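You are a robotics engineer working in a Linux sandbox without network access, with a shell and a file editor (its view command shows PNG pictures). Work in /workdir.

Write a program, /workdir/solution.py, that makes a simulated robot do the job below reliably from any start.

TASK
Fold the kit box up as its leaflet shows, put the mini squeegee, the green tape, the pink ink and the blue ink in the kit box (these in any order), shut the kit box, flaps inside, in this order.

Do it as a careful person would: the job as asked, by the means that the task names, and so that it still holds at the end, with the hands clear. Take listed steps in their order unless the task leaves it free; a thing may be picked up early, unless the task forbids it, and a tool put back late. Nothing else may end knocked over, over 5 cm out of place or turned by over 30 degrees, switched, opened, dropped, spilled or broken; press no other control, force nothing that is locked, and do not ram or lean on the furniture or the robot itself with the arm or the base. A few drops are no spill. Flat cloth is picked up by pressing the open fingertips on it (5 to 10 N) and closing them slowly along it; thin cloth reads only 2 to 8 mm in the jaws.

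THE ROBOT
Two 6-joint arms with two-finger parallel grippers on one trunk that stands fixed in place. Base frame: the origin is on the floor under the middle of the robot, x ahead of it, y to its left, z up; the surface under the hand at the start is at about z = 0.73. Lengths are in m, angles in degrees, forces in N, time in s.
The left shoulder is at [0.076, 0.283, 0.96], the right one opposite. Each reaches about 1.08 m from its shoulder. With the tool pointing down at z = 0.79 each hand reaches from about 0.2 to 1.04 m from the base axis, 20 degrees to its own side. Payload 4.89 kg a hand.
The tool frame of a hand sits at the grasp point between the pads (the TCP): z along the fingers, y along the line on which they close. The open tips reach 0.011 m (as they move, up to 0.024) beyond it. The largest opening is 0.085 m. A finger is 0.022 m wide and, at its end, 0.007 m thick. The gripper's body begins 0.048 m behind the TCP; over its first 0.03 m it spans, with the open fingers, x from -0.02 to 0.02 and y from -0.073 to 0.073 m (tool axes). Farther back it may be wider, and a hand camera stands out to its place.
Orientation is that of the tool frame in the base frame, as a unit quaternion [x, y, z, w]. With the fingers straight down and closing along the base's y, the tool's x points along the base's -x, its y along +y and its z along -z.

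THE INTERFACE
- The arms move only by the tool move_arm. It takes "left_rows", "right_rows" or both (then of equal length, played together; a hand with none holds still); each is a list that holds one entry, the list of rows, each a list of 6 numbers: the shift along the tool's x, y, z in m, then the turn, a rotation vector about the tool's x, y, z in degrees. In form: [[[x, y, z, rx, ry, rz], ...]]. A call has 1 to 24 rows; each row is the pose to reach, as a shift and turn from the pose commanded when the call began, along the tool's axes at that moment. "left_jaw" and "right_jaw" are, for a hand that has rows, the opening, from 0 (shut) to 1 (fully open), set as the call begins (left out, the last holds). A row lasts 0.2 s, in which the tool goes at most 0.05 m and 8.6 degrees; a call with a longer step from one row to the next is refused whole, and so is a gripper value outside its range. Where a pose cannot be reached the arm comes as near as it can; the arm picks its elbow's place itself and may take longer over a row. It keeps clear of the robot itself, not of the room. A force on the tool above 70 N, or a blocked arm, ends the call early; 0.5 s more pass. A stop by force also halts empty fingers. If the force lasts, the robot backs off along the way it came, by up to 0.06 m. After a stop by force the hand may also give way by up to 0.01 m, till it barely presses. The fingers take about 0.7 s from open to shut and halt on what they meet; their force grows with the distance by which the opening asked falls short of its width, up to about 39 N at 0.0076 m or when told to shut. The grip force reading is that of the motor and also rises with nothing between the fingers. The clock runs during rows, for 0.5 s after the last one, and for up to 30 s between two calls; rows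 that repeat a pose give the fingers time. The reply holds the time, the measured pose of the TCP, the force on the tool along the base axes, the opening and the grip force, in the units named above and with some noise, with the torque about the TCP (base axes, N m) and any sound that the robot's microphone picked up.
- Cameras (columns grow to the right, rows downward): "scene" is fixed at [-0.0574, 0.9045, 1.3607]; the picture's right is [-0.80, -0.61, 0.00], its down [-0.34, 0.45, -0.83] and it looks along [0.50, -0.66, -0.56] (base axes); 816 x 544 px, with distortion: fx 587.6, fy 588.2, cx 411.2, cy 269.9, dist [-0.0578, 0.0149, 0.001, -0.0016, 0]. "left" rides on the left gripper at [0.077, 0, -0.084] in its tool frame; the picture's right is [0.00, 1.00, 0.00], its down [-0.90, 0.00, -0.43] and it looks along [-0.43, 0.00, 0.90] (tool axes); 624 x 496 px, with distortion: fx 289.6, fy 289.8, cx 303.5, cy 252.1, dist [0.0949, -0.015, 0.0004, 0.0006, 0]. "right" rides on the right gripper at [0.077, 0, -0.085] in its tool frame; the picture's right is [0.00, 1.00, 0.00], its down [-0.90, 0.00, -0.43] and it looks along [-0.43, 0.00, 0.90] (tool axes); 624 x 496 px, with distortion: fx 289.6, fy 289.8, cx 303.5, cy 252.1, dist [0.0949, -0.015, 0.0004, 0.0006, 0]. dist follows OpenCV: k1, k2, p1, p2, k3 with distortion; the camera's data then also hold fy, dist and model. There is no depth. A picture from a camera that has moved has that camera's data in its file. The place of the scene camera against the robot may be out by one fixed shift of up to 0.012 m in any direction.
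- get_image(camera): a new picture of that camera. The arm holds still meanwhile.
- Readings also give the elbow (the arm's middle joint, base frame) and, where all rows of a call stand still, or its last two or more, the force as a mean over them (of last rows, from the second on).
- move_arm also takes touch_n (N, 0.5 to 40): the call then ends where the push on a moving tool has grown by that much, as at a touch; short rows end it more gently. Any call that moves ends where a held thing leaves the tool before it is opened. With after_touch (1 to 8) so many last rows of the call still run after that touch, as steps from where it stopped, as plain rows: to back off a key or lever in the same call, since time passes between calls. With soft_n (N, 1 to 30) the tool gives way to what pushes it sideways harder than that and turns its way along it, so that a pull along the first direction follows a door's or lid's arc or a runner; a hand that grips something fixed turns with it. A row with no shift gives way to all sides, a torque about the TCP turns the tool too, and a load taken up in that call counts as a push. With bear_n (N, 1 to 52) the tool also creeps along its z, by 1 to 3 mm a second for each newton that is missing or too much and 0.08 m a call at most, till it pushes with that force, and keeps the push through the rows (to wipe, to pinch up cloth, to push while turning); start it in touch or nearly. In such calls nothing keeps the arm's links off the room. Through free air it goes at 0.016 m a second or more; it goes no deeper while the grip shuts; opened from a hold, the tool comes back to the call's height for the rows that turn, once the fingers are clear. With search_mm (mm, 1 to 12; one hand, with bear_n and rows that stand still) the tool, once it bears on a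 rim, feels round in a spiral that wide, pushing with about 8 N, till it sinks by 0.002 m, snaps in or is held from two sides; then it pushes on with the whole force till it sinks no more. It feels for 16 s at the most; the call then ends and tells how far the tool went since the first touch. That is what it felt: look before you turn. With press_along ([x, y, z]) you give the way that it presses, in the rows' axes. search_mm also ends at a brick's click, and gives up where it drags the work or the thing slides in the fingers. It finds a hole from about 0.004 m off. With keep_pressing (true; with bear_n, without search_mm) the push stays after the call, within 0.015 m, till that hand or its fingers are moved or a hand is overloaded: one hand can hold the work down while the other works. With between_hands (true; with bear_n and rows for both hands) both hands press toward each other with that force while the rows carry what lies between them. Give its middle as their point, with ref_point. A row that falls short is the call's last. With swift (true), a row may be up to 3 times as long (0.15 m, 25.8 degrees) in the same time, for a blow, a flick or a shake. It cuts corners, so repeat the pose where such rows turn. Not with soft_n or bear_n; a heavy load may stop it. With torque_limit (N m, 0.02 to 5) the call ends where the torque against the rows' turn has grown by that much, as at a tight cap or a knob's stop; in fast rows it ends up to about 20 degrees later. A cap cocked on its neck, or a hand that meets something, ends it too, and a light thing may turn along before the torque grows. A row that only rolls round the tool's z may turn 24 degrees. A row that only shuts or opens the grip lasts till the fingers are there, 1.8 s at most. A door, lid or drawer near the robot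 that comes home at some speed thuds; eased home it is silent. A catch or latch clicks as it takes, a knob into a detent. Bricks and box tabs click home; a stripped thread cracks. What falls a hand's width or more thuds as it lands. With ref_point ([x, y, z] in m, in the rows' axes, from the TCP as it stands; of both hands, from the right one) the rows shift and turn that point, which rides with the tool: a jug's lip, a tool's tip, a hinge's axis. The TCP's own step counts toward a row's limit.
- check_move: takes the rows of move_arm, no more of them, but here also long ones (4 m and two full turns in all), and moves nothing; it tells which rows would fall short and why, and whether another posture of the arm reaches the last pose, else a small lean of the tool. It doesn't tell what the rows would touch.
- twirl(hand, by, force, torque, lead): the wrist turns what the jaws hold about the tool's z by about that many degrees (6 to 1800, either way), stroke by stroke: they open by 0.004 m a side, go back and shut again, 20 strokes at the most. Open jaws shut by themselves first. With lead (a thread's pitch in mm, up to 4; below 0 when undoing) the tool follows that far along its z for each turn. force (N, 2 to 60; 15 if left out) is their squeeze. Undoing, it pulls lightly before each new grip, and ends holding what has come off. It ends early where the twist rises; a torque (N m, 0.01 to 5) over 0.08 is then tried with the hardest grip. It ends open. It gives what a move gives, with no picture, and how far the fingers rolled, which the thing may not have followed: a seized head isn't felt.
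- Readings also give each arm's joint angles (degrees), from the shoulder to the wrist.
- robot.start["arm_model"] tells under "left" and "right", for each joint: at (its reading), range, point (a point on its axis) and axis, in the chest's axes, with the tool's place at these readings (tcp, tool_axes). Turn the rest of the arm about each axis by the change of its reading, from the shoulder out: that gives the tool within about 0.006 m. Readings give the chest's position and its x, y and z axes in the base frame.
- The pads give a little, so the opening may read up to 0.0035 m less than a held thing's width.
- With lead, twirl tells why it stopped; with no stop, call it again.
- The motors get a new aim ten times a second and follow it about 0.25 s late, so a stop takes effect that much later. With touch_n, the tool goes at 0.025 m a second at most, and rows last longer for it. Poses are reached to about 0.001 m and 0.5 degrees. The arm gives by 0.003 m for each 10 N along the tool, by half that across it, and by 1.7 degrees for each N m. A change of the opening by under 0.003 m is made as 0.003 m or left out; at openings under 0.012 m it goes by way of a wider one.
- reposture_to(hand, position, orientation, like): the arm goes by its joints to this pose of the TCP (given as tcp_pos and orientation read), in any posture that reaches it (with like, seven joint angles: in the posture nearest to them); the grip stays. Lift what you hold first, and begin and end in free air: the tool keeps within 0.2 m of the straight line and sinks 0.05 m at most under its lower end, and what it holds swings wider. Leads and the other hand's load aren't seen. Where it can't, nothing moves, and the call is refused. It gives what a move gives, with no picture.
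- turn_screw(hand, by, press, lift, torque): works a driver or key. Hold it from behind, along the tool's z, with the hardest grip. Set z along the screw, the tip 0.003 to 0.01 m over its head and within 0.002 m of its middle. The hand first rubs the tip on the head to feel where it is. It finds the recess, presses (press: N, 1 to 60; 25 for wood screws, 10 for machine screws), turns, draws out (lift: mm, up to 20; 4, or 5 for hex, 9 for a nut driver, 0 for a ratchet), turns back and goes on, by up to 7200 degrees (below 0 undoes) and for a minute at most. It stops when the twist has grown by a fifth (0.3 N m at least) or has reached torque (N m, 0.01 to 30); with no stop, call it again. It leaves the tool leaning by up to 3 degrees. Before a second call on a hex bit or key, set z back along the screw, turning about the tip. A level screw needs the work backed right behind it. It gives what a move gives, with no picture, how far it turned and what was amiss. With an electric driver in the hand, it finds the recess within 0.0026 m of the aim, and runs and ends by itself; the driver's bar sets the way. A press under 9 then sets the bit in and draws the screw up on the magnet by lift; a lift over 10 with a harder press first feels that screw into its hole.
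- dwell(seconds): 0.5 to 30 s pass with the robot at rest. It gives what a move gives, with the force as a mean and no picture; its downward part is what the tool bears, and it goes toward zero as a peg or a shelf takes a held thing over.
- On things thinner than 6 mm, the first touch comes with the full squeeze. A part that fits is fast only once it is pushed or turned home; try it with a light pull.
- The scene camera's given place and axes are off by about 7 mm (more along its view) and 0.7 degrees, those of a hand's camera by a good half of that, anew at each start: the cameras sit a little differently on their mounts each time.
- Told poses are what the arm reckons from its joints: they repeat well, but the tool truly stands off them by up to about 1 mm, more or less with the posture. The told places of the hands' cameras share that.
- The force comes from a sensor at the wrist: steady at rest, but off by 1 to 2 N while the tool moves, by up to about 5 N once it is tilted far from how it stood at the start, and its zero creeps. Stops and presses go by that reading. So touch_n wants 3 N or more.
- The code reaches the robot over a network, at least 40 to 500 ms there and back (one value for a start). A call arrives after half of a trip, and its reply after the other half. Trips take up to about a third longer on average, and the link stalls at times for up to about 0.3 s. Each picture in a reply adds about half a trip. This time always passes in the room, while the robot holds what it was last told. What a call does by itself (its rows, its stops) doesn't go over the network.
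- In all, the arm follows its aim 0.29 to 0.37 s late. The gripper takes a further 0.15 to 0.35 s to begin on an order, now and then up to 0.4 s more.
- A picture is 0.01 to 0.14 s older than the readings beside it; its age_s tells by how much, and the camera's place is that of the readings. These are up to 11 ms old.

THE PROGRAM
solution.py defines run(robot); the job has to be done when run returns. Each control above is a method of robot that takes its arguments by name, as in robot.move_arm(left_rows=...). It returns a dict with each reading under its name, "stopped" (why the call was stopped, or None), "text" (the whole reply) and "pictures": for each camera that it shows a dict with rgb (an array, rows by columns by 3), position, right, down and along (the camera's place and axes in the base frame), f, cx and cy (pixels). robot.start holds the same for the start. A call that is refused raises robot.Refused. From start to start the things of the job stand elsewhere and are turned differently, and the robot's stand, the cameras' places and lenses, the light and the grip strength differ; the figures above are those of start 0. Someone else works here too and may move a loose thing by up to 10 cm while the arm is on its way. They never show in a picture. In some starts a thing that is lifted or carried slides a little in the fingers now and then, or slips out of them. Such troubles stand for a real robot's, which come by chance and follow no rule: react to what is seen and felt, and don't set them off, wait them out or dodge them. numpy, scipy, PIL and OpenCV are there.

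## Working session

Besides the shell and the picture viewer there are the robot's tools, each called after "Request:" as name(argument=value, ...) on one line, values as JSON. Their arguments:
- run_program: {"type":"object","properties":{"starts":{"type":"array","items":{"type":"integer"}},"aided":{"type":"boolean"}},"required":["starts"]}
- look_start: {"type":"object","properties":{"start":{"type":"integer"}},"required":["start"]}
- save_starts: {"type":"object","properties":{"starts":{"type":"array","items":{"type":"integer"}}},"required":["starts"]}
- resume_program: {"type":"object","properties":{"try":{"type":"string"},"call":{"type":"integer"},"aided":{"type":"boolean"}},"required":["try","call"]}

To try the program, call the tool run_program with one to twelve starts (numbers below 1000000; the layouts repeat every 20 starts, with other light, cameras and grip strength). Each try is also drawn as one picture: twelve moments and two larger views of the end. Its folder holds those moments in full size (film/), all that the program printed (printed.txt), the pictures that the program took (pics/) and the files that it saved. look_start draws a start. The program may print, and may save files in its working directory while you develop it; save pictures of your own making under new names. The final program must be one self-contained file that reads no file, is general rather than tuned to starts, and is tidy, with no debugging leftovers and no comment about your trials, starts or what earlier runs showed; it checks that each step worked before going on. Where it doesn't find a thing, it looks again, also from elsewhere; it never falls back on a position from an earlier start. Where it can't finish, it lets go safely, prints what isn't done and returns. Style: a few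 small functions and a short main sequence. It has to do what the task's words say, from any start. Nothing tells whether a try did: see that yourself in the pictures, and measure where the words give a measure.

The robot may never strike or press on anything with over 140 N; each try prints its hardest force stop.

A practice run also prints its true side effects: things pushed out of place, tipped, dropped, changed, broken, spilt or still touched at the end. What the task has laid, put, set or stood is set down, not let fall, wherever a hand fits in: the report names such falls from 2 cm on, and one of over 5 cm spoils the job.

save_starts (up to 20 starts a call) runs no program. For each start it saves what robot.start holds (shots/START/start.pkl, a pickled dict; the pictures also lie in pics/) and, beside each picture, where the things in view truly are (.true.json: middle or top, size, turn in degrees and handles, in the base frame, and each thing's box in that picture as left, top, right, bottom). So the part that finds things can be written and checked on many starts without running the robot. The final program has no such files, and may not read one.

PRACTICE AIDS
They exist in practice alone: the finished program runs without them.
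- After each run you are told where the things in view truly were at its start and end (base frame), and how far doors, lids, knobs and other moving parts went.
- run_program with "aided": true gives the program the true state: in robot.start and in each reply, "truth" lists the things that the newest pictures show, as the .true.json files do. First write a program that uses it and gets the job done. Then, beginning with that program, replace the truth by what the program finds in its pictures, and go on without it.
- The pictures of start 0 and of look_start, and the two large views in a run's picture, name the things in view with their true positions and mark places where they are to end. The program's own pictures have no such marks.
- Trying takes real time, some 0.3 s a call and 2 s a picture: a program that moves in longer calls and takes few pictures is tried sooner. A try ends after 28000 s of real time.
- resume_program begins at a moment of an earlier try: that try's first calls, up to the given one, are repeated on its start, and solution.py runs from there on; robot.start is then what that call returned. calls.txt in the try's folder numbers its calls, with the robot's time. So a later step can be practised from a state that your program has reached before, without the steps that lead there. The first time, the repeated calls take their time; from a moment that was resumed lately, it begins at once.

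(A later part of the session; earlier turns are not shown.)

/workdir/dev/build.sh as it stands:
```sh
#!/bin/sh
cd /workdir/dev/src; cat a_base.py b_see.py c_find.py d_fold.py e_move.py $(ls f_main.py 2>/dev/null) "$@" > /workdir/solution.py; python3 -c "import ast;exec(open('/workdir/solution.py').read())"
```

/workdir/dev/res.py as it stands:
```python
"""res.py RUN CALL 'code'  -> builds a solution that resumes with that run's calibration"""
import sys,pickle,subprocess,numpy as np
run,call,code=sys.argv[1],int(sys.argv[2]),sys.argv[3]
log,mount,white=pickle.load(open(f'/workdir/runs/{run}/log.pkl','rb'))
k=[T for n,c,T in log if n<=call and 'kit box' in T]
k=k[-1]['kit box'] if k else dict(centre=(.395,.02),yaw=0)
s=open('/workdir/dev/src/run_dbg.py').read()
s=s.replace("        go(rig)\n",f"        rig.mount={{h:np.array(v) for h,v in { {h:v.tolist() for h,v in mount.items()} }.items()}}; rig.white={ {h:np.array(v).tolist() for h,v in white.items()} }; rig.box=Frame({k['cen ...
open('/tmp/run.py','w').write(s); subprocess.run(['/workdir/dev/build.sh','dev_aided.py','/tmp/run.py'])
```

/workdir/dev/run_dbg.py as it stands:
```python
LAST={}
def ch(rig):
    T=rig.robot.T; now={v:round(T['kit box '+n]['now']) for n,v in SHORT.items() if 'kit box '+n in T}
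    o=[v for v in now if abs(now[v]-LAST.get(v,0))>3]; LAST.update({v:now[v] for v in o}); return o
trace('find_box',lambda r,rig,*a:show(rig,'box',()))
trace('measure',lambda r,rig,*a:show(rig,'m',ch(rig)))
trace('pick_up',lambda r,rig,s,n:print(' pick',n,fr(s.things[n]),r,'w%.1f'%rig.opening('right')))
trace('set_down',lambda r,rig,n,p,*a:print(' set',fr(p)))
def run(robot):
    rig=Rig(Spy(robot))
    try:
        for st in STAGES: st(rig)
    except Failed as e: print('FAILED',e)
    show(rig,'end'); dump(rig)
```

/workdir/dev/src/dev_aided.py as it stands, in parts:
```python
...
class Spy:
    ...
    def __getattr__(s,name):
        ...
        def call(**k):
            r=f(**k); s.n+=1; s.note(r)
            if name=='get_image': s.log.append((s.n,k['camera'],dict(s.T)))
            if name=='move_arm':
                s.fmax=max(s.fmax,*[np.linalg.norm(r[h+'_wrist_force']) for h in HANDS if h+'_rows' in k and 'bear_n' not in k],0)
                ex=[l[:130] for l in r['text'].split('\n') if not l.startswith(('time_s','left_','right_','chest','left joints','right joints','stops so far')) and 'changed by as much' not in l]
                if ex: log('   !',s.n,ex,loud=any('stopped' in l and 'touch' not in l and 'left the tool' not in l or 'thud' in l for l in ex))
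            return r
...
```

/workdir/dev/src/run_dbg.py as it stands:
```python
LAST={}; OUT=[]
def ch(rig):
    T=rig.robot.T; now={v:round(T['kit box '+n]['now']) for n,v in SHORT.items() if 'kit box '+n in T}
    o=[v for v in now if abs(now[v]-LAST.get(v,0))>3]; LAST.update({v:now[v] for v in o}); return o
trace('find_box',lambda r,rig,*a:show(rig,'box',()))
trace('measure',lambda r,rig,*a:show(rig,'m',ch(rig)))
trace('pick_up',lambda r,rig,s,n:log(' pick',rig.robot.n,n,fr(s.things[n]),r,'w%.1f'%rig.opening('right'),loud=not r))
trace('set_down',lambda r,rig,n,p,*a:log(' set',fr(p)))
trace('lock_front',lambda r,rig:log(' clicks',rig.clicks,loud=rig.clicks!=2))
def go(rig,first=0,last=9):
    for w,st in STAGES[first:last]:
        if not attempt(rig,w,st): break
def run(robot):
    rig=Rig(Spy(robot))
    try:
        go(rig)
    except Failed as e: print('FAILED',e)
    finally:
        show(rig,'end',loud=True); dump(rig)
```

Request:
run_program(starts=[21,24,25,27,28,29], aided=true)

```text
start 21: the program ran to its end; ended at 156 s after 77 calls; force stops 3, the hardest at 70 N; side effects: none; picture: runs/052_start21/film.png
truly, at the start (base frame, m): kit box middle [0.319, 0.099, 0.731], turned -1.0 degrees; mini squeegee middle [0.568, -0.101, 0.739], turned 3.0 degrees; kit box inside top [0.319, 0.101, 0.733], turned -1.0 degrees; green tape middle [0.467, -0.246, 0.739], turned -12.0 degrees; pink ink middle [0.384, -0.263, 0.744], turned -50.0 degrees; blue ink middle [0.348, -0.146, 0.744], turned -158.0 degrees; box leaflet middle [0.683, 0.251, 0.863], turned -87.0 degrees; type leaflet middle [0.714, -0.61, 0.863], turned -90.0 degrees; letter i block middle [0.505, -0.35, 0.742], turned -110.0 degrees; kit box right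 back ear middle [0.431, 0.213, 0.731], turned to 0.0 degrees (shut 90.0, open 0.0); kit box right lid wing middle [0.423, 0.327, 0.731], turned to 0.0 degrees (shut 90.0, open 0.0); kit box right side middle [0.43, 0.097, 0.731], turned to 0.0 degrees (shut 90.0, open 0.0); letter p block middle [0.395, -0.355, 0.742], turned -78.0 degrees
truly, at the end (base frame, m): kit box middle [0.357, 0.131, 0.732], turned 3.0 degrees; mini squeegee middle [0.621, -0.103, 0.739], turned 90.0 degrees; kit box inside top [0.357, 0.133, 0.733], turned 3.0 degrees; blue ink middle [0.348, -0.146, 0.744], turned -158.0 degrees; kit box left front ear middle [0.252, 0.009, 0.732], turned to -0.0 degrees (shut 90.0, open 0.0); kit box lid flap middle [0.342, 0.463, 0.732], turned to -0.0 degrees (shut 90.0, open 0.0); kit box inner wall middle [0.364, -0.039, 0.732], turned to 0.1 degrees (shut 90.0, open 0.0); kit box wall top middle [0.363, -0.012, 0.732], turned to -0.1 degrees (shut 90.0, open 0.0); kit box front wall middle [0.362, 0.016, 0.732], turned to -0.0 degrees (shut 90.0, open 0.0); kit box right lid wing middle [0.447, 0.365, 0.732], turned to 0.0 degrees (shut 90.0, open 0.0); kit box lid middle [0.347, 0.357, 0.732], turned to 0.0 degrees (shut 90.0, open 0.0); kit box left side middle [0.246, 0.126, 0.732], turned to 0.1 degrees (shut 90.0, open 0.0); kit box left lid wing middle [0.246, 0.356, 0.732], turned to -0.0 degrees (shut 90.0, open 0.0); kit box right front ear middle [0.473, 0.019, 0.732], turned to 0.0 degrees (shut 90.0, open 0.0); kit box right back ear middle [0.462, 0.251, 0.732], turned to 0.1 degrees (shut 90.0, open 0.0); kit box back wall middle [0.352, 0.247, 0.731], turned to 0.0 degrees (shut 90.0, open 0.0)
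truly, parts that move: kit box right back ear turns from 90 (shut) to 0 (open) degrees: 0 at the start, 0 to 0.1 on the way, 0.1 at the end; kit box right lid wing turns from 90 (shut) to 0 (open) degrees: 0 at the start, 0 to 0 on the way, 0 at the end; kit box right side turns from 90 (shut) to 0 (open) degrees: 0 at the start, 0 to 0 on the way, -0 at the end; kit box lid flap turns from 90 (shut) to 0 (open) degrees: 0 at the start, 0 to 0 on the way, -0 at the end; kit box lid turns from 90 (shut) to 0 (open) degrees: 0 at the start, 0 to 0 on the way, 0 at the end; kit box back wall turns from 90 (shut) to 0 (open) degrees: -0 at the start, -0 to -0 on the way, 0 at the end; kit box left back ear turns from 90 (shut) to 0 (open) degrees: 0 at the start, 0 to 0 on the way, 0 at the end; kit box left lid wing turns from 90 (shut) to 0 (open) degrees: 0 at the start, 0 to 0 on the way, -0 at the end
   ! 41 ['stopped in row 3 (left hand): the force on the tool passed its limit at 70 N (the readings are from after the stop); the commanded']
Could not fold the front: a hand was stopped: stopped in row 3 (left hand): the force on the tool passed its limit at 70 N (the readings are from after the stop); the commanded pose is now the measured one
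   ! 57 ['stopped in row 6 (right hand): the force on the tool passed its limit at 70 N (the readings are from after the stop); the commande']
Could not fold the front: a hand was stopped: stopped in row 6 (right hand): the force on the tool passed its limit at 70 N (the readings are from after the stop); the commanded pose is now the measured one
   ! 73 ['stopped in row 4 (right hand): the force on the tool passed its limit at 70 N (the readings are from after the stop); the commande']
Could not fold the front: a hand was stopped: stopped in row 4 (right hand): the force on the tool passed its limit at 70 N (the readings are from after the stop); the commanded pose is now the measured one
#77 end F4 [348,122,1.1] err(-9.4,-9.1)

start 24: the program ran to its end; ended at 800 s after 397 calls; force stops 1, the hardest at 70 N; side effects: none; picture: runs/052_start24/film.png
truly, at the start (base frame, m): kit box middle [0.348, 0.256, 0.731], turned -15.0 degrees; mini squeegee middle [0.532, -0.14, 0.739], turned 151.0 degrees; kit box inside top [0.348, 0.257, 0.733], turned -15.0 degrees; green tape middle [0.368, -0.152, 0.739], turned -158.0 degrees; pink ink middle [0.325, -0.046, 0.744], turned -28.0 degrees; blue ink middle [0.443, -0.026, 0.744], turned 99.0 degrees; box leaflet middle [0.673, 0.261, 0.863], turned -93.0 degrees; kit box right back ear middle [0.483, 0.339, 0.731], turned to 0.0 degrees (shut 90.0, open 0.0); kit box right lid wing middle [0.503, 0.452, 0.731], turned to 0.0 degrees (shut 90.0, open 0.0); kit box right side middle [0.455, 0.228, 0.731], turned to 0.0 degrees (shut 90.0, open 0.0); letter i block middle [0.505, -0.3, 0.742], turned -110.0 degrees; kit box back wall middle [0.377, 0.368, 0.731], turned to -0.0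 degrees (shut 90.0, open 0.0); letter p block middle [0.395, -0.305, 0.742], turned -78.0 degrees; kit box lid middle [0.405, 0.474, 0.731], turned to 0.0 degrees (shut 90.0, open 0.0); kit box right front ear middle [0.425, 0.114, 0.731], turned to -0.0 degrees (shut 90.0, open 0.0); kit box lid flap middle [0.431, 0.577, 0.731], turned to 0.0 degrees (shut 90.0, open 0.0)
truly, at the end (base frame, m): kit box middle [0.398, 0.024, 0.731], turned -1.0 degrees; mini squeegee middle [0.422, 0.0, 0.742], turned -91.0 degrees; kit box inside top [0.398, 0.025, 0.733], turned -1.0 degrees; green tape middle [0.376, 0.072, 0.742], turned -130.0 degrees; pink ink middle [0.44, 0.07, 0.747], turned 1.0 degrees; blue ink middle [0.358, -0.001, 0.747], turned 129.0 degrees; kit box wall top middle [0.397, -0.065, 0.78], turned to 85.4 degrees (shut 90.0, open 0.0); kit box left side middle [0.312, 0.025, 0.756], turned to 90.9 degrees (shut 90.0, open 0.0); kit box left back ear middle [0.34, 0.111, 0.755], turned to 94.1 degrees (shut 90.0, open 0.0); kit box right back ear middle [0.459, 0.109, 0.756], turned to 94.6 degrees (shut 90.0, open 0.0); kit box right side middle [0.485, 0.022, 0.756], turned to 89.9 degrees (shut 90.0, open 0.0); kit box inner wall middle [0.397, -0.061, 0.756], turned to 93.7 degrees (shut 90.0, open 0.0); kit box front wall middle [0.397, -0.068, 0.756], turned to 89.4 degrees (shut 90.0, open 0.0); kit box left front ear middle [0.34, -0.064, 0.755], turned to 89.6 degrees (shut 90.0, open 0.0); kit box right front ear middle [0.455, -0.066, 0.756], turned to 89.6 degrees (shut 90.0, open 0.0); kit box back wall middle [0.4, 0.138, 0.739], turned to 17.2 degrees (shut 90.0, open 0.0)
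truly, parts that move: kit box right back ear turns from 90 (shut) to 0 (open) degrees: 0 at the start, -13.3 to 163.2 on the way, 94.6 at the end; kit box right lid wing turns from 90 (shut) to 0 (open) degrees: 0 at the start, 0 to 159.4 on the way, 90 at the end; kit box right side turns from 90 (shut) to 0 (open) degrees: 0 at the start, 0 to 140.9 on the way, 89.9 at the end; kit box back wall turns from 90 (shut) to 0 (open) degrees: -0 at the start, -1.9 to 17.2 on the way, 17.2 at the end; kit box lid turns from 90 (shut) to 0 (open) degrees: 0 at the start, -1.8 to 6 on the way, -1.8 at the end; kit box right front ear turns from 90 (shut) to 0 (open) degrees: -0 at the start, -13.4 to 158.4 on the way, 89.6 at the end; kit box lid flap turns from 90 (shut) to 0 (open) degrees: 0 at the start, 0 to 97.4 on the way, 57.7 at the end; kit box left lid wing turns from 90 (shut) to 0 (open) degrees: 0 at the start, 0 to 159.4 on the way, 93.4 at the end
 pick 61 mini squeegee (531,-140,151) False w66.4
   ! 301 ['stopped in row 7 (right hand): the force on the tool passed its limit at 70 N (the readings are from after the stop); the commande']
Could not raise the lid: a hand was stopped: stopped in row 7 (right hand): the force on the tool passed its limit at 70 N (the readings are from after the stop); the commanded pose is now the measured one
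#397 end F1 [399,23,-0.8] err(0.8,-1.1) LS91 RS90 LFE90 RFE90 LBE94 RBE95 FW89 WT85 IW94 BW17 LID-2 LW93 RW90 FL58

start 25: the program ran to its end; ended at 871 s after 420 calls; force stops 0; side effects: none; picture: runs/052_start25/film.png
truly, at the start (base frame, m): kit box middle [0.399, 0.189, 0.731], turned 13.0 degrees; mini squeegee middle [0.629, -0.044, 0.739], turned 59.0 degrees; kit box inside top [0.398, 0.191, 0.733], turned 13.0 degrees; green tape middle [0.413, -0.08, 0.739], turned -153.0 degrees; pink ink middle [0.545, -0.213, 0.744], turned 178.0 degrees; blue ink middle [0.408, -0.182, 0.744], turned -2.0 degrees; letter i block middle [0.555, -0.3, 0.742], turned -110.0 degrees; letter p block middle [0.445, -0.305, 0.742], turned -78.0 degrees; type leaflet middle [0.764, -0.56, 0.863], turned -90.0 degrees; box leaflet middle [0.784, 0.273, 0.863], turned -103.0 degrees; kit box right side middle [0.507, 0.214, 0.731], turned to 0.0 degrees (shut 90.0, open 0.0); kit box right front ear middle [0.533, 0.1, 0.731], turned to -0.0 degrees (shut 90.0, open 0.0); kit box right back ear middle [0.48, 0.327, 0.731], turned to 0.0 degrees (shut 90.0, open 0.0); kit box front wall middle [0.425, 0.077, 0.731], turned to -0.0 degrees (shut 90.0, open 0.0); kit box wall top middle [0.431, 0.05, 0.731], turned to -0.0 degrees (shut 90.0, open 0.0); kit box inner wall middle [0.437, 0.024, 0.731], turned to 0.0 degrees (shut 90.0, open 0.0)
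truly, at the end (base frame, m): kit box middle [0.399, 0.025, 0.731], turned 0.0 degrees; mini squeegee middle [0.422, 0.0, 0.742], turned 89.0 degrees; kit box inside top [0.399, 0.027, 0.733], turned 0.0 degrees; green tape middle [0.374, 0.073, 0.742], turned -124.0 degrees; pink ink middle [0.439, 0.072, 0.747], turned -107.0 degrees; blue ink middle [0.358, -0.001, 0.747], turned 27.0 degrees; kit box lid middle [0.399, 0.032, 0.776], turned to 94.6 degrees (shut 90.0, open 0.0); kit box wall top middle [0.398, -0.063, 0.78], turned to 85.3 degrees (shut 90.0, open 0.0); kit box left lid wing middle [0.318, 0.03, 0.757], turned to 92.5 degrees (shut 90.0, open 0.0); kit box back wall middle [0.399, 0.118, 0.756], turned to 87.5 degrees (shut 90.0, open 0.0); kit box left side middle [0.312, 0.026, 0.756], turned to 89.6 degrees (shut 90.0, open 0.0); kit box left back ear middle [0.34, 0.114, 0.756], turned to 89.4 degrees (shut 90.0, open 0.0); kit box right lid wing middle [0.481, 0.029, 0.757], turned to 90.0 degrees (shut 90.0, open 0.0); kit box right side middle [0.485, 0.025, 0.756], turned to 89.8 degrees (shut 90.0, open 0.0); kit box right back ear middle [0.459, 0.113, 0.756], turned to 89.4 degrees (shut 90.0, open 0.0); kit box inner wall middle [0.398, -0.06, 0.756], turned to 94.3 degrees (shut 90.0, open 0.0)
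truly, parts that move: kit box right side turns from 90 (shut) to 0 (open) degrees: 0 at the start, 0 to 141 on the way, 89.8 at the end; kit box right front ear turns from 90 (shut) to 0 (open) degrees: -0 at the start, -13.6 to 156.9 on the way, 89.6 at the end; kit box right back ear turns from 90 (shut) to 0 (open) degrees: 0 at the start, -13.6 to 161.7 on the way, 89.4 at the end; kit box front wall turns from 90 (shut) to 0 (open) degrees: -0 at the start, -0.1 to 92 on the way, 89.4 at the end; kit box wall top turns from 90 (shut) to 0 (open) degrees: -0 at the start, -0 to 91.3 on the way, 85.3 at the end; kit box inner wall turns from 90 (shut) to 0 (open) degrees: 0 at the start, 0 to 143.5 on the way, 94.3 at the end; kit box right lid wing turns from 90 (shut) to 0 (open) degrees: 0 at the start, 0 to 156.5 on the way, 90 at the end; kit box lid flap turns from 90 (shut) to 0 (open) degrees: 0 at the start, 0 to 107.6 on the way, 84.5 at the end
Could not fold the front: the side wall would not fold
#420 end F2 [399,25,-0.3] err(-0.3,-0.4) LS90 RS90 LFE90 RFE90 LBE89 RBE89 FW89 WT85 IW94 BW88 LID95 LW92 RW90 FL84

start 27: the program ran to its end; ended at 735 s after 364 calls; force stops 0; side effects: none; picture: runs/052_start27/film.png
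truly, at the start (base frame, m): kit box middle [0.388, 0.268, 0.731], turned 16.0 degrees; mini squeegee middle [0.646, 0.089, 0.739], turned 174.0 degrees; kit box inside top [0.388, 0.27, 0.733], turned 16.0 degrees; green tape middle [0.589, -0.102, 0.739], turned -109.0 degrees; pink ink middle [0.389, -0.011, 0.744], turned 143.0 degrees; blue ink middle [0.353, -0.14, 0.744], turned 52.0 degrees; box leaflet middle [0.714, 0.391, 0.863], turned -87.0 degrees; letter i block middle [0.555, -0.25, 0.742], turned -110.0 degrees; letter p block middle [0.445, -0.255, 0.742], turned -78.0 degrees; kit box right back ear middle [0.464, 0.409, 0.731], turned to 0.0 degrees (shut 90.0, open 0.0); kit box right side middle [0.495, 0.298, 0.731], turned to 0.0 degrees (shut 90.0, open 0.0); kit box right lid wing middle [0.424, 0.516, 0.731], turned to 0.0 degrees (shut 90.0, open 0.0); kit box inner wall middle [0.434, 0.105, 0.731], turned to 0.0 degrees (shut 90.0, open 0.0); kit box back wall middle [0.357, 0.38, 0.731], turned to -0.0 degrees (shut 90.0, open 0.0); leaf block middle [0.345, -0.36, 0.742], turned -10.0 degrees; kit box right front ear middle [0.526, 0.185, 0.731], turned to -0.0 degrees (shut 90.0, open 0.0)
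truly, at the end (base frame, m): kit box middle [0.399, 0.026, 0.731], turned 0.0 degrees; mini squeegee middle [0.422, 0.001, 0.742], turned -90.0 degrees; kit box inside top [0.399, 0.027, 0.733], turned 0.0 degrees; green tape middle [0.375, 0.071, 0.742], turned -94.0 degrees; pink ink middle [0.44, 0.073, 0.747], turned 172.0 degrees; blue ink middle [0.359, -0.001, 0.747], turned 81.0 degrees; kit box lid middle [0.399, 0.033, 0.778], turned to 93.3 degrees (shut 90.0, open 0.0); kit box wall top middle [0.399, -0.063, 0.78], turned to 84.6 degrees (shut 90.0, open 0.0); kit box left lid wing middle [0.318, 0.03, 0.76], turned to 93.1 degrees (shut 90.0, open 0.0); kit box back wall middle [0.4, 0.118, 0.756], turned to 87.4 degrees (shut 90.0, open 0.0); kit box left side middle [0.313, 0.026, 0.756], turned to 91.3 degrees (shut 90.0, open 0.0); kit box right lid wing middle [0.481, 0.029, 0.76], turned to 90.1 degrees (shut 90.0, open 0.0); kit box left back ear middle [0.341, 0.114, 0.755], turned to 89.5 degrees (shut 90.0, open 0.0); kit box lid flap middle [0.399, -0.055, 0.758], turned to 85.8 degrees (shut 90.0, open 0.0); kit box right side middle [0.485, 0.025, 0.756], turned to 91.3 degrees (shut 90.0, open 0.0); kit box right back ear middle [0.459, 0.114, 0.755], turned to 89.5 degrees (shut 90.0, open 0.0)
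truly, parts that move: kit box right back ear turns from 90 (shut) to 0 (open) degrees: 0 at the start, -15.1 to 164.9 on the way, 89.5 at the end; kit box right side turns from 90 (shut) to 0 (open) degrees: 0 at the start, 0 to 141.8 on the way, 91.3 at the end; kit box right lid wing turns from 90 (shut) to 0 (open) degrees: 0 at the start, 0 to 160.4 on the way, 90.1 at the end; kit box inner wall turns from 90 (shut) to 0 (open) degrees: 0 at the start, 0 to 148.5 on the way, 95 at the end; kit box back wall turns from 90 (shut) to 0 (open) degrees: -0 at the start, -1.8 to 87.4 on the way, 87.4 at the end; kit box right front ear turns from 90 (shut) to 0 (open) degrees: -0 at the start, -15.2 to 157.7 on the way, 89.6 at the end; kit box lid turns from 90 (shut) to 0 (open) degrees: 0 at the start, -1.3 to 93.4 on the way, 93.3 at the end; kit box lid flap turns from 90 (shut) to 0 (open) degrees: 0 at the start, -0.1 to 103.4 on the way, 85.8 at the end
#364 end F2 [399,25,-0.4] err(0.2,-1.1) LS91 RS91 LFE90 RFE90 LBE90 RBE90 FW90 WT85 IW95 BW87 LID93 LW93 RW90 FL86

start 28: the program ran to its end; ended at 794 s after 365 calls; force stops 0; side effects: none; picture: runs/052_start28/film.png
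truly, at the start (base frame, m): kit box middle [0.406, 0.046, 0.731], turned 1.0 degrees; mini squeegee middle [0.58, -0.188, 0.739], turned 145.0 degrees; kit box inside top [0.406, 0.048, 0.733], turned 1.0 degrees; green tape middle [0.316, -0.204, 0.739], turned -81.0 degrees; pink ink middle [0.404, -0.224, 0.744], turned 80.0 degrees; blue ink middle [0.243, -0.025, 0.744], turned -103.0 degrees; box leaflet middle [0.724, 0.136, 0.863], turned -85.0 degrees; kit box right back ear middle [0.515, 0.164, 0.731], turned to 0.0 degrees (shut 90.0, open 0.0); letter i block middle [0.505, -0.4, 0.742], turned -110.0 degrees; kit box right side middle [0.517, 0.049, 0.731], turned to 0.0 degrees (shut 90.0, open 0.0); kit box back wall middle [0.404, 0.162, 0.731], turned to -0.0 degrees (shut 90.0, open 0.0); type leaflet middle [0.714, -0.66, 0.863], turned -90.0 degrees; kit box right lid wing middle [0.503, 0.278, 0.731], turned to 0.0 degrees (shut 90.0, open 0.0); letter p block middle [0.395, -0.405, 0.742], turned -78.0 degrees; kit box lid middle [0.402, 0.273, 0.731], turned to 0.0 degrees (shut 90.0, open 0.0); kit box right front ear middle [0.519, -0.069, 0.731], turned to -0.0 degrees (shut 90.0, open 0.0)
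truly, at the end (base frame, m): kit box middle [0.4, 0.024, 0.731], turned 0.0 degrees; mini squeegee middle [0.425, 0.0, 0.742], turned 90.0 degrees; kit box inside top [0.4, 0.025, 0.733], turned 0.0 degrees; blue ink middle [0.36, -0.002, 0.747], turned -45.0 degrees; kit box lid middle [0.4, 0.031, 0.777], turned to 94.2 degrees (shut 90.0, open 0.0); kit box wall top middle [0.4, -0.065, 0.78], turned to 85.3 degrees (shut 90.0, open 0.0); kit box left lid wing middle [0.319, 0.028, 0.758], turned to 93.0 degrees (shut 90.0, open 0.0); kit box back wall middle [0.4, 0.116, 0.756], turned to 87.5 degrees (shut 90.0, open 0.0); kit box left side middle [0.314, 0.024, 0.756], turned to 91.2 degrees (shut 90.0, open 0.0); kit box right lid wing middle [0.482, 0.028, 0.758], turned to 90.2 degrees (shut 90.0, open 0.0); kit box left back ear middle [0.341, 0.112, 0.755], turned to 90.4 degrees (shut 90.0, open 0.0); kit box right side middle [0.487, 0.023, 0.756], turned to 90.0 degrees (shut 90.0, open 0.0); kit box right back ear middle [0.46, 0.112, 0.755], turned to 90.1 degrees (shut 90.0, open 0.0); kit box inner wall middle [0.4, -0.061, 0.756], turned to 94.4 degrees (shut 90.0, open 0.0); kit box lid flap middle [0.4, -0.057, 0.755], turned to 84.8 degrees (shut 90.0, open 0.0); kit box front wall middle [0.4, -0.068, 0.756], turned to 89.5 degrees (shut 90.0, open 0.0)
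truly, parts that move: kit box right back ear turns from 90 (shut) to 0 (open) degrees: 0 at the start, -13.3 to 162.5 on the way, 90.1 at the end; kit box right side turns from 90 (shut) to 0 (open) degrees: 0 at the start, 0 to 140.9 on the way, 90 at the end; kit box back wall turns from 90 (shut) to 0 (open) degrees: -0 at the start, -1.7 to 87.5 on the way, 87.5 at the end; kit box right lid wing turns from 90 (shut) to 0 (open) degrees: 0 at the start, 0 to 158.6 on the way, 90.2 at the end; kit box lid turns from 90 (shut) to 0 (open) degrees: 0 at the start, -1.2 to 94.2 on the way, 94.2 at the end; kit box right front ear turns from 90 (shut) to 0 (open) degrees: -0 at the start, -13.3 to 156.7 on the way, 89.6 at the end; kit box lid flap turns from 90 (shut) to 0 (open) degrees: 0 at the start, 0 to 103.1 on the way, 84.8 at the end; kit box left back ear turns from 90 (shut) to 0 (open) degrees: 0 at the start, -12.4 to 163.3 on the way, 90.4 at the end
#365 end F1 [400,22,-0.3] err(-0.1,-2.1) LS91 RS90 LFE90 RFE90 LBE90 RBE90 FW90 WT85 IW94 BW88 LID94 LW93 RW90 FL85

start 29: the program ran to its end; ended at 694 s after 346 calls; force stops 0; side effects: none; picture: runs/052_start29/film.png
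truly, at the start (base frame, m): kit box middle [0.474, 0.107, 0.731], turned -29.0 degrees; mini squeegee middle [0.585, -0.179, 0.739], turned -146.0 degrees; kit box inside top [0.474, 0.109, 0.733], turned -29.0 degrees; green tape middle [0.414, -0.168, 0.739], turned 115.0 degrees; pink ink middle [0.607, -0.353, 0.744], turned -147.0 degrees; blue ink middle [0.435, -0.333, 0.744], turned 115.0 degrees; kit box right side middle [0.571, 0.055, 0.731], turned to 0.0 degrees (shut 90.0, open 0.0); kit box right back ear middle [0.626, 0.156, 0.731], turned to 0.0 degrees (shut 90.0, open 0.0); kit box back wall middle [0.529, 0.209, 0.731], turned to -0.0 degrees (shut 90.0, open 0.0); kit box right front ear middle [0.515, -0.049, 0.731], turned to -0.0 degrees (shut 90.0, open 0.0); letter p block middle [0.495, -0.455, 0.742], turned -78.0 degrees; kit box front wall middle [0.418, 0.006, 0.731], turned to -0.0 degrees (shut 90.0, open 0.0); letter i block middle [0.605, -0.45, 0.742], turned -110.0 degrees; kit box left side middle [0.376, 0.16, 0.731], turned to 0.0 degrees (shut 90.0, open 0.0); kit box wall top middle [0.405, -0.018, 0.731], turned to -0.0 degrees (shut 90.0, open 0.0); kit box left back ear middle [0.432, 0.261, 0.731], turned to 0.0 degrees (shut 90.0, open 0.0)
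truly, at the end (base frame, m): kit box middle [0.398, 0.026, 0.731], turned 0.0 degrees; mini squeegee middle [0.419, 0.002, 0.742], turned -90.0 degrees; kit box inside top [0.398, 0.028, 0.733], turned 0.0 degrees; green tape middle [0.373, 0.073, 0.742], turned 143.0 degrees; kit box lid middle [0.398, 0.033, 0.777], turned to 93.9 degrees (shut 90.0, open 0.0); kit box wall top middle [0.397, -0.063, 0.78], turned to 85.0 degrees (shut 90.0, open 0.0); kit box left lid wing middle [0.317, 0.031, 0.759], turned to 93.5 degrees (shut 90.0, open 0.0); kit box back wall middle [0.398, 0.119, 0.756], turned to 87.5 degrees (shut 90.0, open 0.0); kit box left side middle [0.311, 0.027, 0.756], turned to 90.6 degrees (shut 90.0, open 0.0); kit box left back ear middle [0.339, 0.115, 0.755], turned to 89.5 degrees (shut 90.0, open 0.0); kit box right lid wing middle [0.48, 0.029, 0.759], turned to 90.0 degrees (shut 90.0, open 0.0); kit box right side middle [0.483, 0.025, 0.756], turned to 91.3 degrees (shut 90.0, open 0.0); kit box lid flap middle [0.397, -0.054, 0.756], turned to 85.5 degrees (shut 90.0, open 0.0); kit box right back ear middle [0.457, 0.114, 0.755], turned to 89.5 degrees (shut 90.0, open 0.0); kit box inner wall middle [0.397, -0.059, 0.756], turned to 94.4 degrees (shut 90.0, open 0.0); kit box front wall middle [0.397, -0.066, 0.756], turned to 89.4 degrees (shut 90.0, open 0.0)
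truly, parts that move: kit box right side turns from 90 (shut) to 0 (open) degrees: 0 at the start, 0 to 141.9 on the way, 91.3 at the end; kit box right back ear turns from 90 (shut) to 0 (open) degrees: 0 at the start, -16.1 to 164 on the way, 89.5 at the end; kit box back wall turns from 90 (shut) to 0 (open) degrees: -0 at the start, -2.3 to 87.5 on the way, 87.5 at the end; kit box right front ear turns from 90 (shut) to 0 (open) degrees: -0 at the start, -16.1 to 158.2 on the way, 89.6 at the end; kit box front wall turns from 90 (shut) to 0 (open) degrees: -0 at the start, -0.2 to 91 on the way, 89.4 at the end; kit box left side turns from 90 (shut) to 0 (open) degrees: 0 at the start, 0 to 141.2 on the way, 90.6 at the end; kit box wall top turns from 90 (shut) to 0 (open) degrees: -0 at the start, -0 to 91.7 on the way, 85 at the end; kit box left back ear turns from 90 (shut) to 0 (open) degrees: 0 at the start, -13.8 to 161.2 on the way, 89.5 at the end
 pick 289 mini squeegee (583,-180,35) False w66.4
#346 end F1 [396,26,-0.5] err(-1.6,-0.0) LS91 RS91 LFE90 RFE90 LBE90 RBE90 FW89 WT85 IW94 BW88 LID94 LW94 RW90 FL86
```

```bash
cd /workdir/dev; cut -c1-150 ../runs/052_start25/log.txt | sed -n 5,16p; echo; cut -c1-150 ../runs/052_start24/log.txt | sed -n '3,9p;26,50p'; python3 res.py 052_start21 40 "
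box=rig.box=Frame(319,98.5,-1); goal=Frame(*FRONT_SPOT)
rig.aim=cage(box,1,-.7)
def p(t): print(t,[(rig.spot(h,(0,0,0))-rig.aim[h][0],rig.force(h)) for h in HANDS],rig.reading['stopped'])
p(0)
try:
  for share in np.linspace(.1,1,10):
    c=cage(box.toward(goal,share),1,-.7); rig.move_both({h:[c[h]]*2 for h in HANDS},step=12); p(share)
except Failed: print(rig.reading['text'])
rig.robot.get_image(camera='right');rig.robot.get_image(camera='left')"
```

```text
#36 box F1 [398,190,13.0] err(-0.6,0.5) 
#49 box F5 [388,161,1.2] err(-0.6,0.1) 
#55 m F2 [388,160,1.2] err(-0.5,-1.0) 
#68 m F21 [389,160,1.2] err(-0.4,-1.0) 
#81 m F23 [389,160,1.2] err(-0.2,-1.0) 
#94 m F22 [389,160,1.2] err(0.0,-0.9) 
   ! 96 ['stopped in row 3 (left hand): the held thing left the tool; the commanded pose is now the measured one']
#106 box F29 [389,162,1.2] err(-0.1,0.0) 
#112 m F2 [389,161,1.2] err(-0.1,-0.8) 
#125 m F21 [389,161,1.2] err(0.1,-0.6) RS82
#138 m F17 [393,162,1.4] err(-0.3,-1.2) LS82
#144 m F2 [393,162,1.4] err(-0.1,-0.9) LS77 LFE92

 pick 27 pink ink (325,-46,90) True w50.0
 set (286,-140,240)
#36 box F1 [348,256,-14.6] err(-0.5,0.2) 
 pick 43 blue ink (443,-27,90) True w50.0
 set (446,-184,240)
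#52 box F1 [348,256,-14.6] err(-0.3,-0.2) 
 pick 61 mini squeegee (531,-140,151) False w66.4
   ! 197 ['stopped in row 3 (left hand): the held thing left the tool; the commanded pose is now the measured one']
#204 box F2 [390,162,-0.6] err(-0.4,-0.6) 
#216 box F1 [395,19,-0.1] err(-0.6,-0.8) 
#222 m F2 [396,20,-0.1] err(-0.4,-0.3) 
#228 m F2 [396,20,-0.0] err(0.4,-0.4) LBE94
#234 m F2 [396,20,-0.1] err(-0.0,-0.3) RBE95
#247 m F19 [395,20,-0.1] err(0.3,-1.0) RW93
#260 m F22 [398,21,0.0] err(0.2,-0.3) LW94
   ! 261 ['stopped in row 3 (left hand): the held thing left the tool; the commanded pose is now the measured one']
#265 m F3 [398,21,0.0] err(-0.0,-0.5) 
   ! 282 ['stopped in row 3 (right hand): the held thing left the tool; the commanded pose is now the measured one']
#286 m F27 [398,19,-0.2] err(0.4,-0.6) FL55
   ! 301 ['stopped in row 7 (right hand): the force on the tool passed its limit at 70 N (the readings are from after the stop); the commande']
#308 m F4 [398,22,-0.8] err(0.3,-1.1) WT86
#312 m F1 [398,22,-0.8] err(0.4,-1.1) 
 pick 320 green tape (368,-153,0) True w51.2
 set (375,70,269)
#327 m F1 [398,22,-0.8] err(0.3,-1.2) BW15
 pick 335 pink ink (286,-140,0) True w50.0
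 set (439,69,269)
#342 m F1 [399,22,-0.8] err(0.5,-1.2) 
 pick 350 mini squeegee (529,-158,90) True w50.0
 set (422,-3,269)
#357 m F2 [398,22,-0.8] err(0.2,-1.1) 
 pick 365 blue ink (447,-186,0) True w50.0
```

Request:
resume_program(try="052_start21", call=40, aided=true)

```text
start 21: the program ran to its end; ended at 83 s after 6 calls; force stops 1, the hardest at 70 N; side effects: none; picture: runs/053_start21/film.png
truly, at the start (base frame, m): kit box middle [0.319, 0.099, 0.731], turned -1.0 degrees; mini squeegee middle [0.568, -0.101, 0.739], turned 3.0 degrees; kit box inside top [0.319, 0.101, 0.733], turned -1.0 degrees; green tape middle [0.467, -0.246, 0.739], turned -12.0 degrees; pink ink middle [0.384, -0.263, 0.744], turned -50.0 degrees; blue ink middle [0.348, -0.146, 0.744], turned -158.0 degrees; box leaflet middle [0.683, 0.251, 0.863], turned -87.0 degrees; type leaflet middle [0.714, -0.61, 0.863], turned -90.0 degrees; letter i block middle [0.505, -0.35, 0.742], turned -110.0 degrees; kit box right back ear middle [0.431, 0.213, 0.731], turned to 0.0 degrees (shut 90.0, open 0.0); kit box right lid wing middle [0.423, 0.327, 0.731], turned to 0.0 degrees (shut 90.0, open 0.0); kit box right side middle [0.43, 0.097, 0.731], turned to 0.0 degrees (shut 90.0, open 0.0); letter p block middle [0.395, -0.355, 0.742], turned -78.0 degrees
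truly, at the end (base frame, m): kit box middle [0.341, 0.123, 0.732], turned 0.0 degrees; kit box inside top [0.341, 0.125, 0.733], turned 0.0 degrees; blue ink middle [0.348, -0.146, 0.744], turned -158.0 degrees; kit box left front ear middle [0.231, 0.006, 0.732], turned to -0.0 degrees (shut 90.0, open 0.0); kit box lid flap middle [0.34, 0.456, 0.732], turned to -0.0 degrees (shut 90.0, open 0.0); kit box inner wall middle [0.341, -0.047, 0.732], turned to 0.1 degrees (shut 90.0, open 0.0); kit box wall top middle [0.341, -0.02, 0.732], turned to -0.1 degrees (shut 90.0, open 0.0); kit box front wall middle [0.341, 0.008, 0.732], turned to -0.0 degrees (shut 90.0, open 0.0); kit box right lid wing middle [0.441, 0.353, 0.732], turned to 0.0 degrees (shut 90.0, open 0.0); kit box lid middle [0.34, 0.35, 0.732], turned to 0.0 degrees (shut 90.0, open 0.0); kit box left side middle [0.23, 0.123, 0.732], turned to 0.0 degrees (shut 90.0, open 0.0); kit box left lid wing middle [0.24, 0.353, 0.732], turned to 0.0 degrees (shut 90.0, open 0.0); kit box back wall middle [0.341, 0.239, 0.732], turned to -0.0 degrees (shut 90.0, open 0.0); kit box right side middle [0.452, 0.124, 0.732], turned to -0.0 degrees (shut 90.0, open 0.0); kit box left back ear middle [0.23, 0.238, 0.732], turned to 0.0 degrees (shut 90.0, open 0.0); box leaflet middle [0.683, 0.251, 0.863], turned -87.0 degrees
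truly, parts that move: kit box right back ear turns from 90 (shut) to 0 (open) degrees: 0 at the start, 0 to 0 on the way, 0 at the end; kit box right lid wing turns from 90 (shut) to 0 (open) degrees: 0 at the start, 0 to 0 on the way, 0 at the end; kit box right side turns from 90 (shut) to 0 (open) degrees: 0 at the start, 0 to 0 on the way, -0 at the end; kit box lid flap turns from 90 (shut) to 0 (open) degrees: 0 at the start, 0 to 0 on the way, -0 at the end; kit box lid turns from 90 (shut) to 0 (open) degrees: 0 at the start, 0 to 0 on the way, 0 at the end; kit box back wall turns from 90 (shut) to 0 (open) degrees: -0 at the start, -0 to -0 on the way, -0 at the end; kit box left back ear turns from 90 (shut) to 0 (open) degrees: 0 at the start, 0 to 0 on the way, 0 at the end; kit box left lid wing turns from 90 (shut) to 0 (open) degrees: 0 at the start, 0 to 0 on the way, 0 at the end
0 [(array([1.4, 1.3, 1.1]), array([1. , 3.3, 5.1])), (array([0.5, 0.5, 0.8]), array([-1.4, -0.4,  5. ]))] None
0.1 [(array([0.6, 0.3, 1.3]), array([-1.3,  0.7,  6.2])), (array([-0.5, -0.1,  0.6]), array([-2.6, -1.4,  4.5]))] None
0.2 [(array([0.4, 0.2, 1.1]), array([-2.9, -1.4,  5.1])), (array([-0.4, -0.1,  0.8]), array([-1.3, -2.3,  6.7]))] None
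0.30000000000000004 [(array([-0.4,  0. ,  1.1]), array([-2.2, -1.6,  7.9])), (array([-0.2, -0.3,  0.8]), array([-1.8, -1.6,  3.8]))] None
   ! 44 ['stopped in row 2 (right hand): the force on the tool passed its limit at 70 N (the readings are from after the stop); the commande']
time_s: 82.9
left_tcp_pos: [0.4108, 0.4698, 0.751]
left_orientation: [-0.44, 0.898, 0.0, 0.002]
left_wrist_force: [-1.9, 0.3, 2.0]
left_wrist_torque: [-0.07, -0.16, 0.02]
left_grip_width: 0.05
left_grip_force: 0.7
left_joint angles: [-30.3, 15.9, 0.0, 147.7, 163.8, 90.0, 21.9]
left_elbow: [0.1639, 0.4729, 1.3688]
right_tcp_pos: [0.251, -0.0366, 0.7538]
right_orientation: [-0.704, 0.71, 0.0, -0.001]
right_wrist_force: [-0.2, 0.5, 1.1]
right_wrist_torque: [-0.01, -0.06, 0.01]
right_grip_width: 0.0
right_grip_force: 18.9
right_joint angles: [45.3, 21.1, 0.0, 135.7, 156.6, 90.0, -44.2]
right_elbow: [0.1629, -0.306, 1.356]
left joints allow a turn about the tool's z of: [190.0, -150.0]
right joints allow a turn about the tool's z of: [220.0, -130.0]
chest position: [0.0001, 0.0001, 0.9599]
chest axes: [[1.0, 0.0, 0.0], [0.0, 1.0, 0.0], [0.0, 0.0, 1.0]]
stops so far: 1, the hardest at 70 N
stopped in row 2 (right hand): the force on the tool passed its limit at 70 N (the readings are from after the stop); the commanded pose is now the measured one
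#46 end F8 [319,98,-1.0] err(-22.0,-24.5)
```

```bash
cd /workdir/dev; python3 res.py 052_start21 40 "
box=rig.box=Frame(319,98.5,-1); goal=Frame(*FRONT_SPOT)
rig.aim=cage(box,1,-.7)
def mv(*st,**o): rig.move_both({h:[s[h] for s in st] for h in HANDS},**o)
for slack,z in ((6,-.7),(1,1.),(1,-.7)):
  n=0; 
  for rep in range(2):
    for a,b in ((0,.35),(.35,0)):
      try:
        mv(cage(box.toward(goal,a),slack,z),step=2); mv(*[cage(box.toward(goal,s),slack,z) for s in np.linspace(a,b,4)[1:]],step=12,turn=2)
      except Failed: n+=1
      rig.robot.get_image(camera='left'); k=rig.robot.T['kit box']; print(slack,z,n,k['centre'],rig.force('left'),rig.force('right'))
"; sed -i "s/if ex: log('   !',s.n,ex,loud=any(/ex=[l.replace('the force on the tool passed its limit at ','').split('(the readings')[0] for l in ex]\n                if ex: log('   !',s.n,ex,loud=any(/" src/dev_aided.py
```

```text
(no output)
```

Request:
resume_program(try="052_start21", call=40, aided=true)

```text
start 21: the program ran to its end; ended at 117 s after 36 calls; force stops 5, the hardest at 70 N; side effects: kit flap is still touched; kit left front ear is still touched; picture: runs/054_start21/film.png
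truly, at the start (base frame, m): kit box middle [0.319, 0.099, 0.731], turned -1.0 degrees; mini squeegee middle [0.568, -0.101, 0.739], turned 3.0 degrees; kit box inside top [0.319, 0.101, 0.733], turned -1.0 degrees; green tape middle [0.467, -0.246, 0.739], turned -12.0 degrees; pink ink middle [0.384, -0.263, 0.744], turned -50.0 degrees; blue ink middle [0.348, -0.146, 0.744], turned -158.0 degrees; box leaflet middle [0.683, 0.251, 0.863], turned -87.0 degrees; type leaflet middle [0.714, -0.61, 0.863], turned -90.0 degrees; letter i block middle [0.505, -0.35, 0.742], turned -110.0 degrees; kit box right back ear middle [0.431, 0.213, 0.731], turned to 0.0 degrees (shut 90.0, open 0.0); kit box right lid wing middle [0.423, 0.327, 0.731], turned to 0.0 degrees (shut 90.0, open 0.0); kit box right side middle [0.43, 0.097, 0.731], turned to 0.0 degrees (shut 90.0, open 0.0); letter p block middle [0.395, -0.355, 0.742], turned -78.0 degrees
truly, at the end (base frame, m): kit box middle [0.329, 0.101, 0.731], turned 1.0 degrees; mini squeegee middle [0.621, -0.103, 0.739], turned 90.0 degrees; kit box left front ear middle [0.221, -0.019, 0.732], turned to 0.5 degrees (shut 90.0, open 0.0); kit box lid flap middle [0.321, 0.433, 0.732], turned to 0.0 degrees (shut 90.0, open 0.0); kit box inner wall middle [0.333, -0.069, 0.732], turned to 0.0 degrees (shut 90.0, open 0.0); kit box wall top middle [0.332, -0.042, 0.731], turned to 0.0 degrees (shut 90.0, open 0.0); kit box front wall middle [0.332, -0.015, 0.731], turned to 0.0 degrees (shut 90.0, open 0.0); kit box right lid wing middle [0.424, 0.333, 0.732], turned to 0.0 degrees (shut 90.0, open 0.0); kit box lid middle [0.324, 0.327, 0.732], turned to 0.0 degrees (shut 90.0, open 0.0); kit box left side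 middle [0.218, 0.098, 0.732], turned to 0.0 degrees (shut 90.0, open 0.0); kit box left lid wing middle [0.223, 0.328, 0.732], turned to 0.0 degrees (shut 90.0, open 0.0); kit box back wall middle [0.326, 0.217, 0.731], turned to -0.0 degrees (shut 90.0, open 0.0); kit box right side middle [0.44, 0.103, 0.731], turned to 0.0 degrees (shut 90.0, open 0.0); kit box left back ear middle [0.216, 0.214, 0.732], turned to 0.0 degrees (shut 90.0, open 0.0); box leaflet middle [0.683, 0.251, 0.863], turned -87.0 degrees
truly, parts that move: kit box right back ear turns from 90 (shut) to 0 (open) degrees: 0 at the start, 0 to 0 on the way, 0 at the end; kit box right lid wing turns from 90 (shut) to 0 (open) degrees: 0 at the start, 0 to 0 on the way, 0 at the end; kit box right side turns from 90 (shut) to 0 (open) degrees: 0 at the start, 0 to 0 on the way, 0 at the end; kit box left front ear turns from 90 (shut) to 0 (open) degrees: -0 at the start, -0 to 1.1 on the way, 0.5 at the end; kit box lid flap turns from 90 (shut) to 0 (open) degrees: 0 at the start, -0.1 to 0.2 on the way, 0 at the end; kit box inner wall turns from 90 (shut) to 0 (open) degrees: 0 at the start, 0 to 0 on the way, 0 at the end; kit box wall top turns from 90 (shut) to 0 (open) degrees: -0 at the start, -0 to -0 on the way, 0 at the end; kit box front wall turns from 90 (shut) to 0 (open) degrees: -0 at the start, -0 to -0 on the way, 0 at the end
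   ! 42 ['stopped in row 3 (right hand): the force on the tool passed its limit at 70 N (the readings are from after the stop); the commande']
6 -0.7 1 [0.319, 0.099, 0.731] [-1.4  2.1  5.5] [-0.2 -0.3  0.8]
6 -0.7 1 [0.331, 0.102, 0.732] [0.1 3.4 3.9] [1.8 1.6 4.1]
   ! 48 ['stopped in row 3 (right hand): the force on the tool passed its limit at 70 N (the readings are from after the stop); the commande']
6 -0.7 2 [0.333, 0.106, 0.732] [2.3 3.9 6.8] [-0.6  0.   2. ]
6 -0.7 2 [0.33, 0.099, 0.731] [3.3 7.2 8.8] [1.3 0.2 4.1]
   ! 54 ['stopped in row 3 (right hand): the force on the tool passed its limit at 70 N (the readings are from after the stop); the commande']
1 1.0 1 [0.338, 0.107, 0.732] [-0.7  1.3  0.5] [-3.  -1.7  4.2]
1 1.0 1 [0.331, 0.1, 0.732] [ 1.6 10.   1.1] [-2.1 -7.7  0.7]
   ! 60 ['stopped in row 3 (right hand): the force on the tool passed its limit at 70 N (the readings are from after the stop); the commande']
1 1.0 2 [0.346, 0.115, 0.732] [-0.7  3.2  0.2] [-0.8 -1.8  0.6]
1 1.0 2 [0.33, 0.101, 0.732] [1.9 7.9 0.9] [-2.1 -6.6  1. ]
   ! 66 ['stopped in row 3 (right hand): the force on the tool passed its limit at 70 N (the readings are from after the stop); the commande']
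1 -0.7 1 [0.342, 0.111, 0.731] [-0.3  1.7  4.8] [-2.7 -2.3  5.2]
1 -0.7 1 [0.33, 0.101, 0.732] [2.9 9.4 3.6] [-0.7 -5.3  4.3]
1 -0.7 1 [0.351, 0.121, 0.732] [-0.4  5.7  3.3] [-2.7 -7.9  4.5]
1 -0.7 1 [0.329, 0.101, 0.732] [ 3.4 10.5  4.1] [-0.8 -5.5  4. ]
#76 end F17 [319,98,-1.0] err(-10.0,-2.5)
```

```bash
cd /workdir/dev; python3 res.py 052_start21 40 "
box=rig.box=Frame(319,98.5,-1); goal=Frame(*FRONT_SPOT)
rig.aim=cage(box,1,-.7)
def mv(*st,**o): return rig.move_both({h:[s[h] for s in st] for h in HANDS},**o)
for s in np.arange(.05,.7,.05):
    try: t=mv(cage(box.toward(goal,s),2,-.7),touch_n=20)
    except Failed: t='F'
    print('%.2f'%s,t,rig.spot('right'),rig.force('left'),rig.force('right'),rig.reading['stopped'])
    if t: rig.robot.get_image(camera='right');rig.robot.get_image(camera='scene'); print(rig.robot.T['kit box']['centre'])
"
```

```text
(no output)
```

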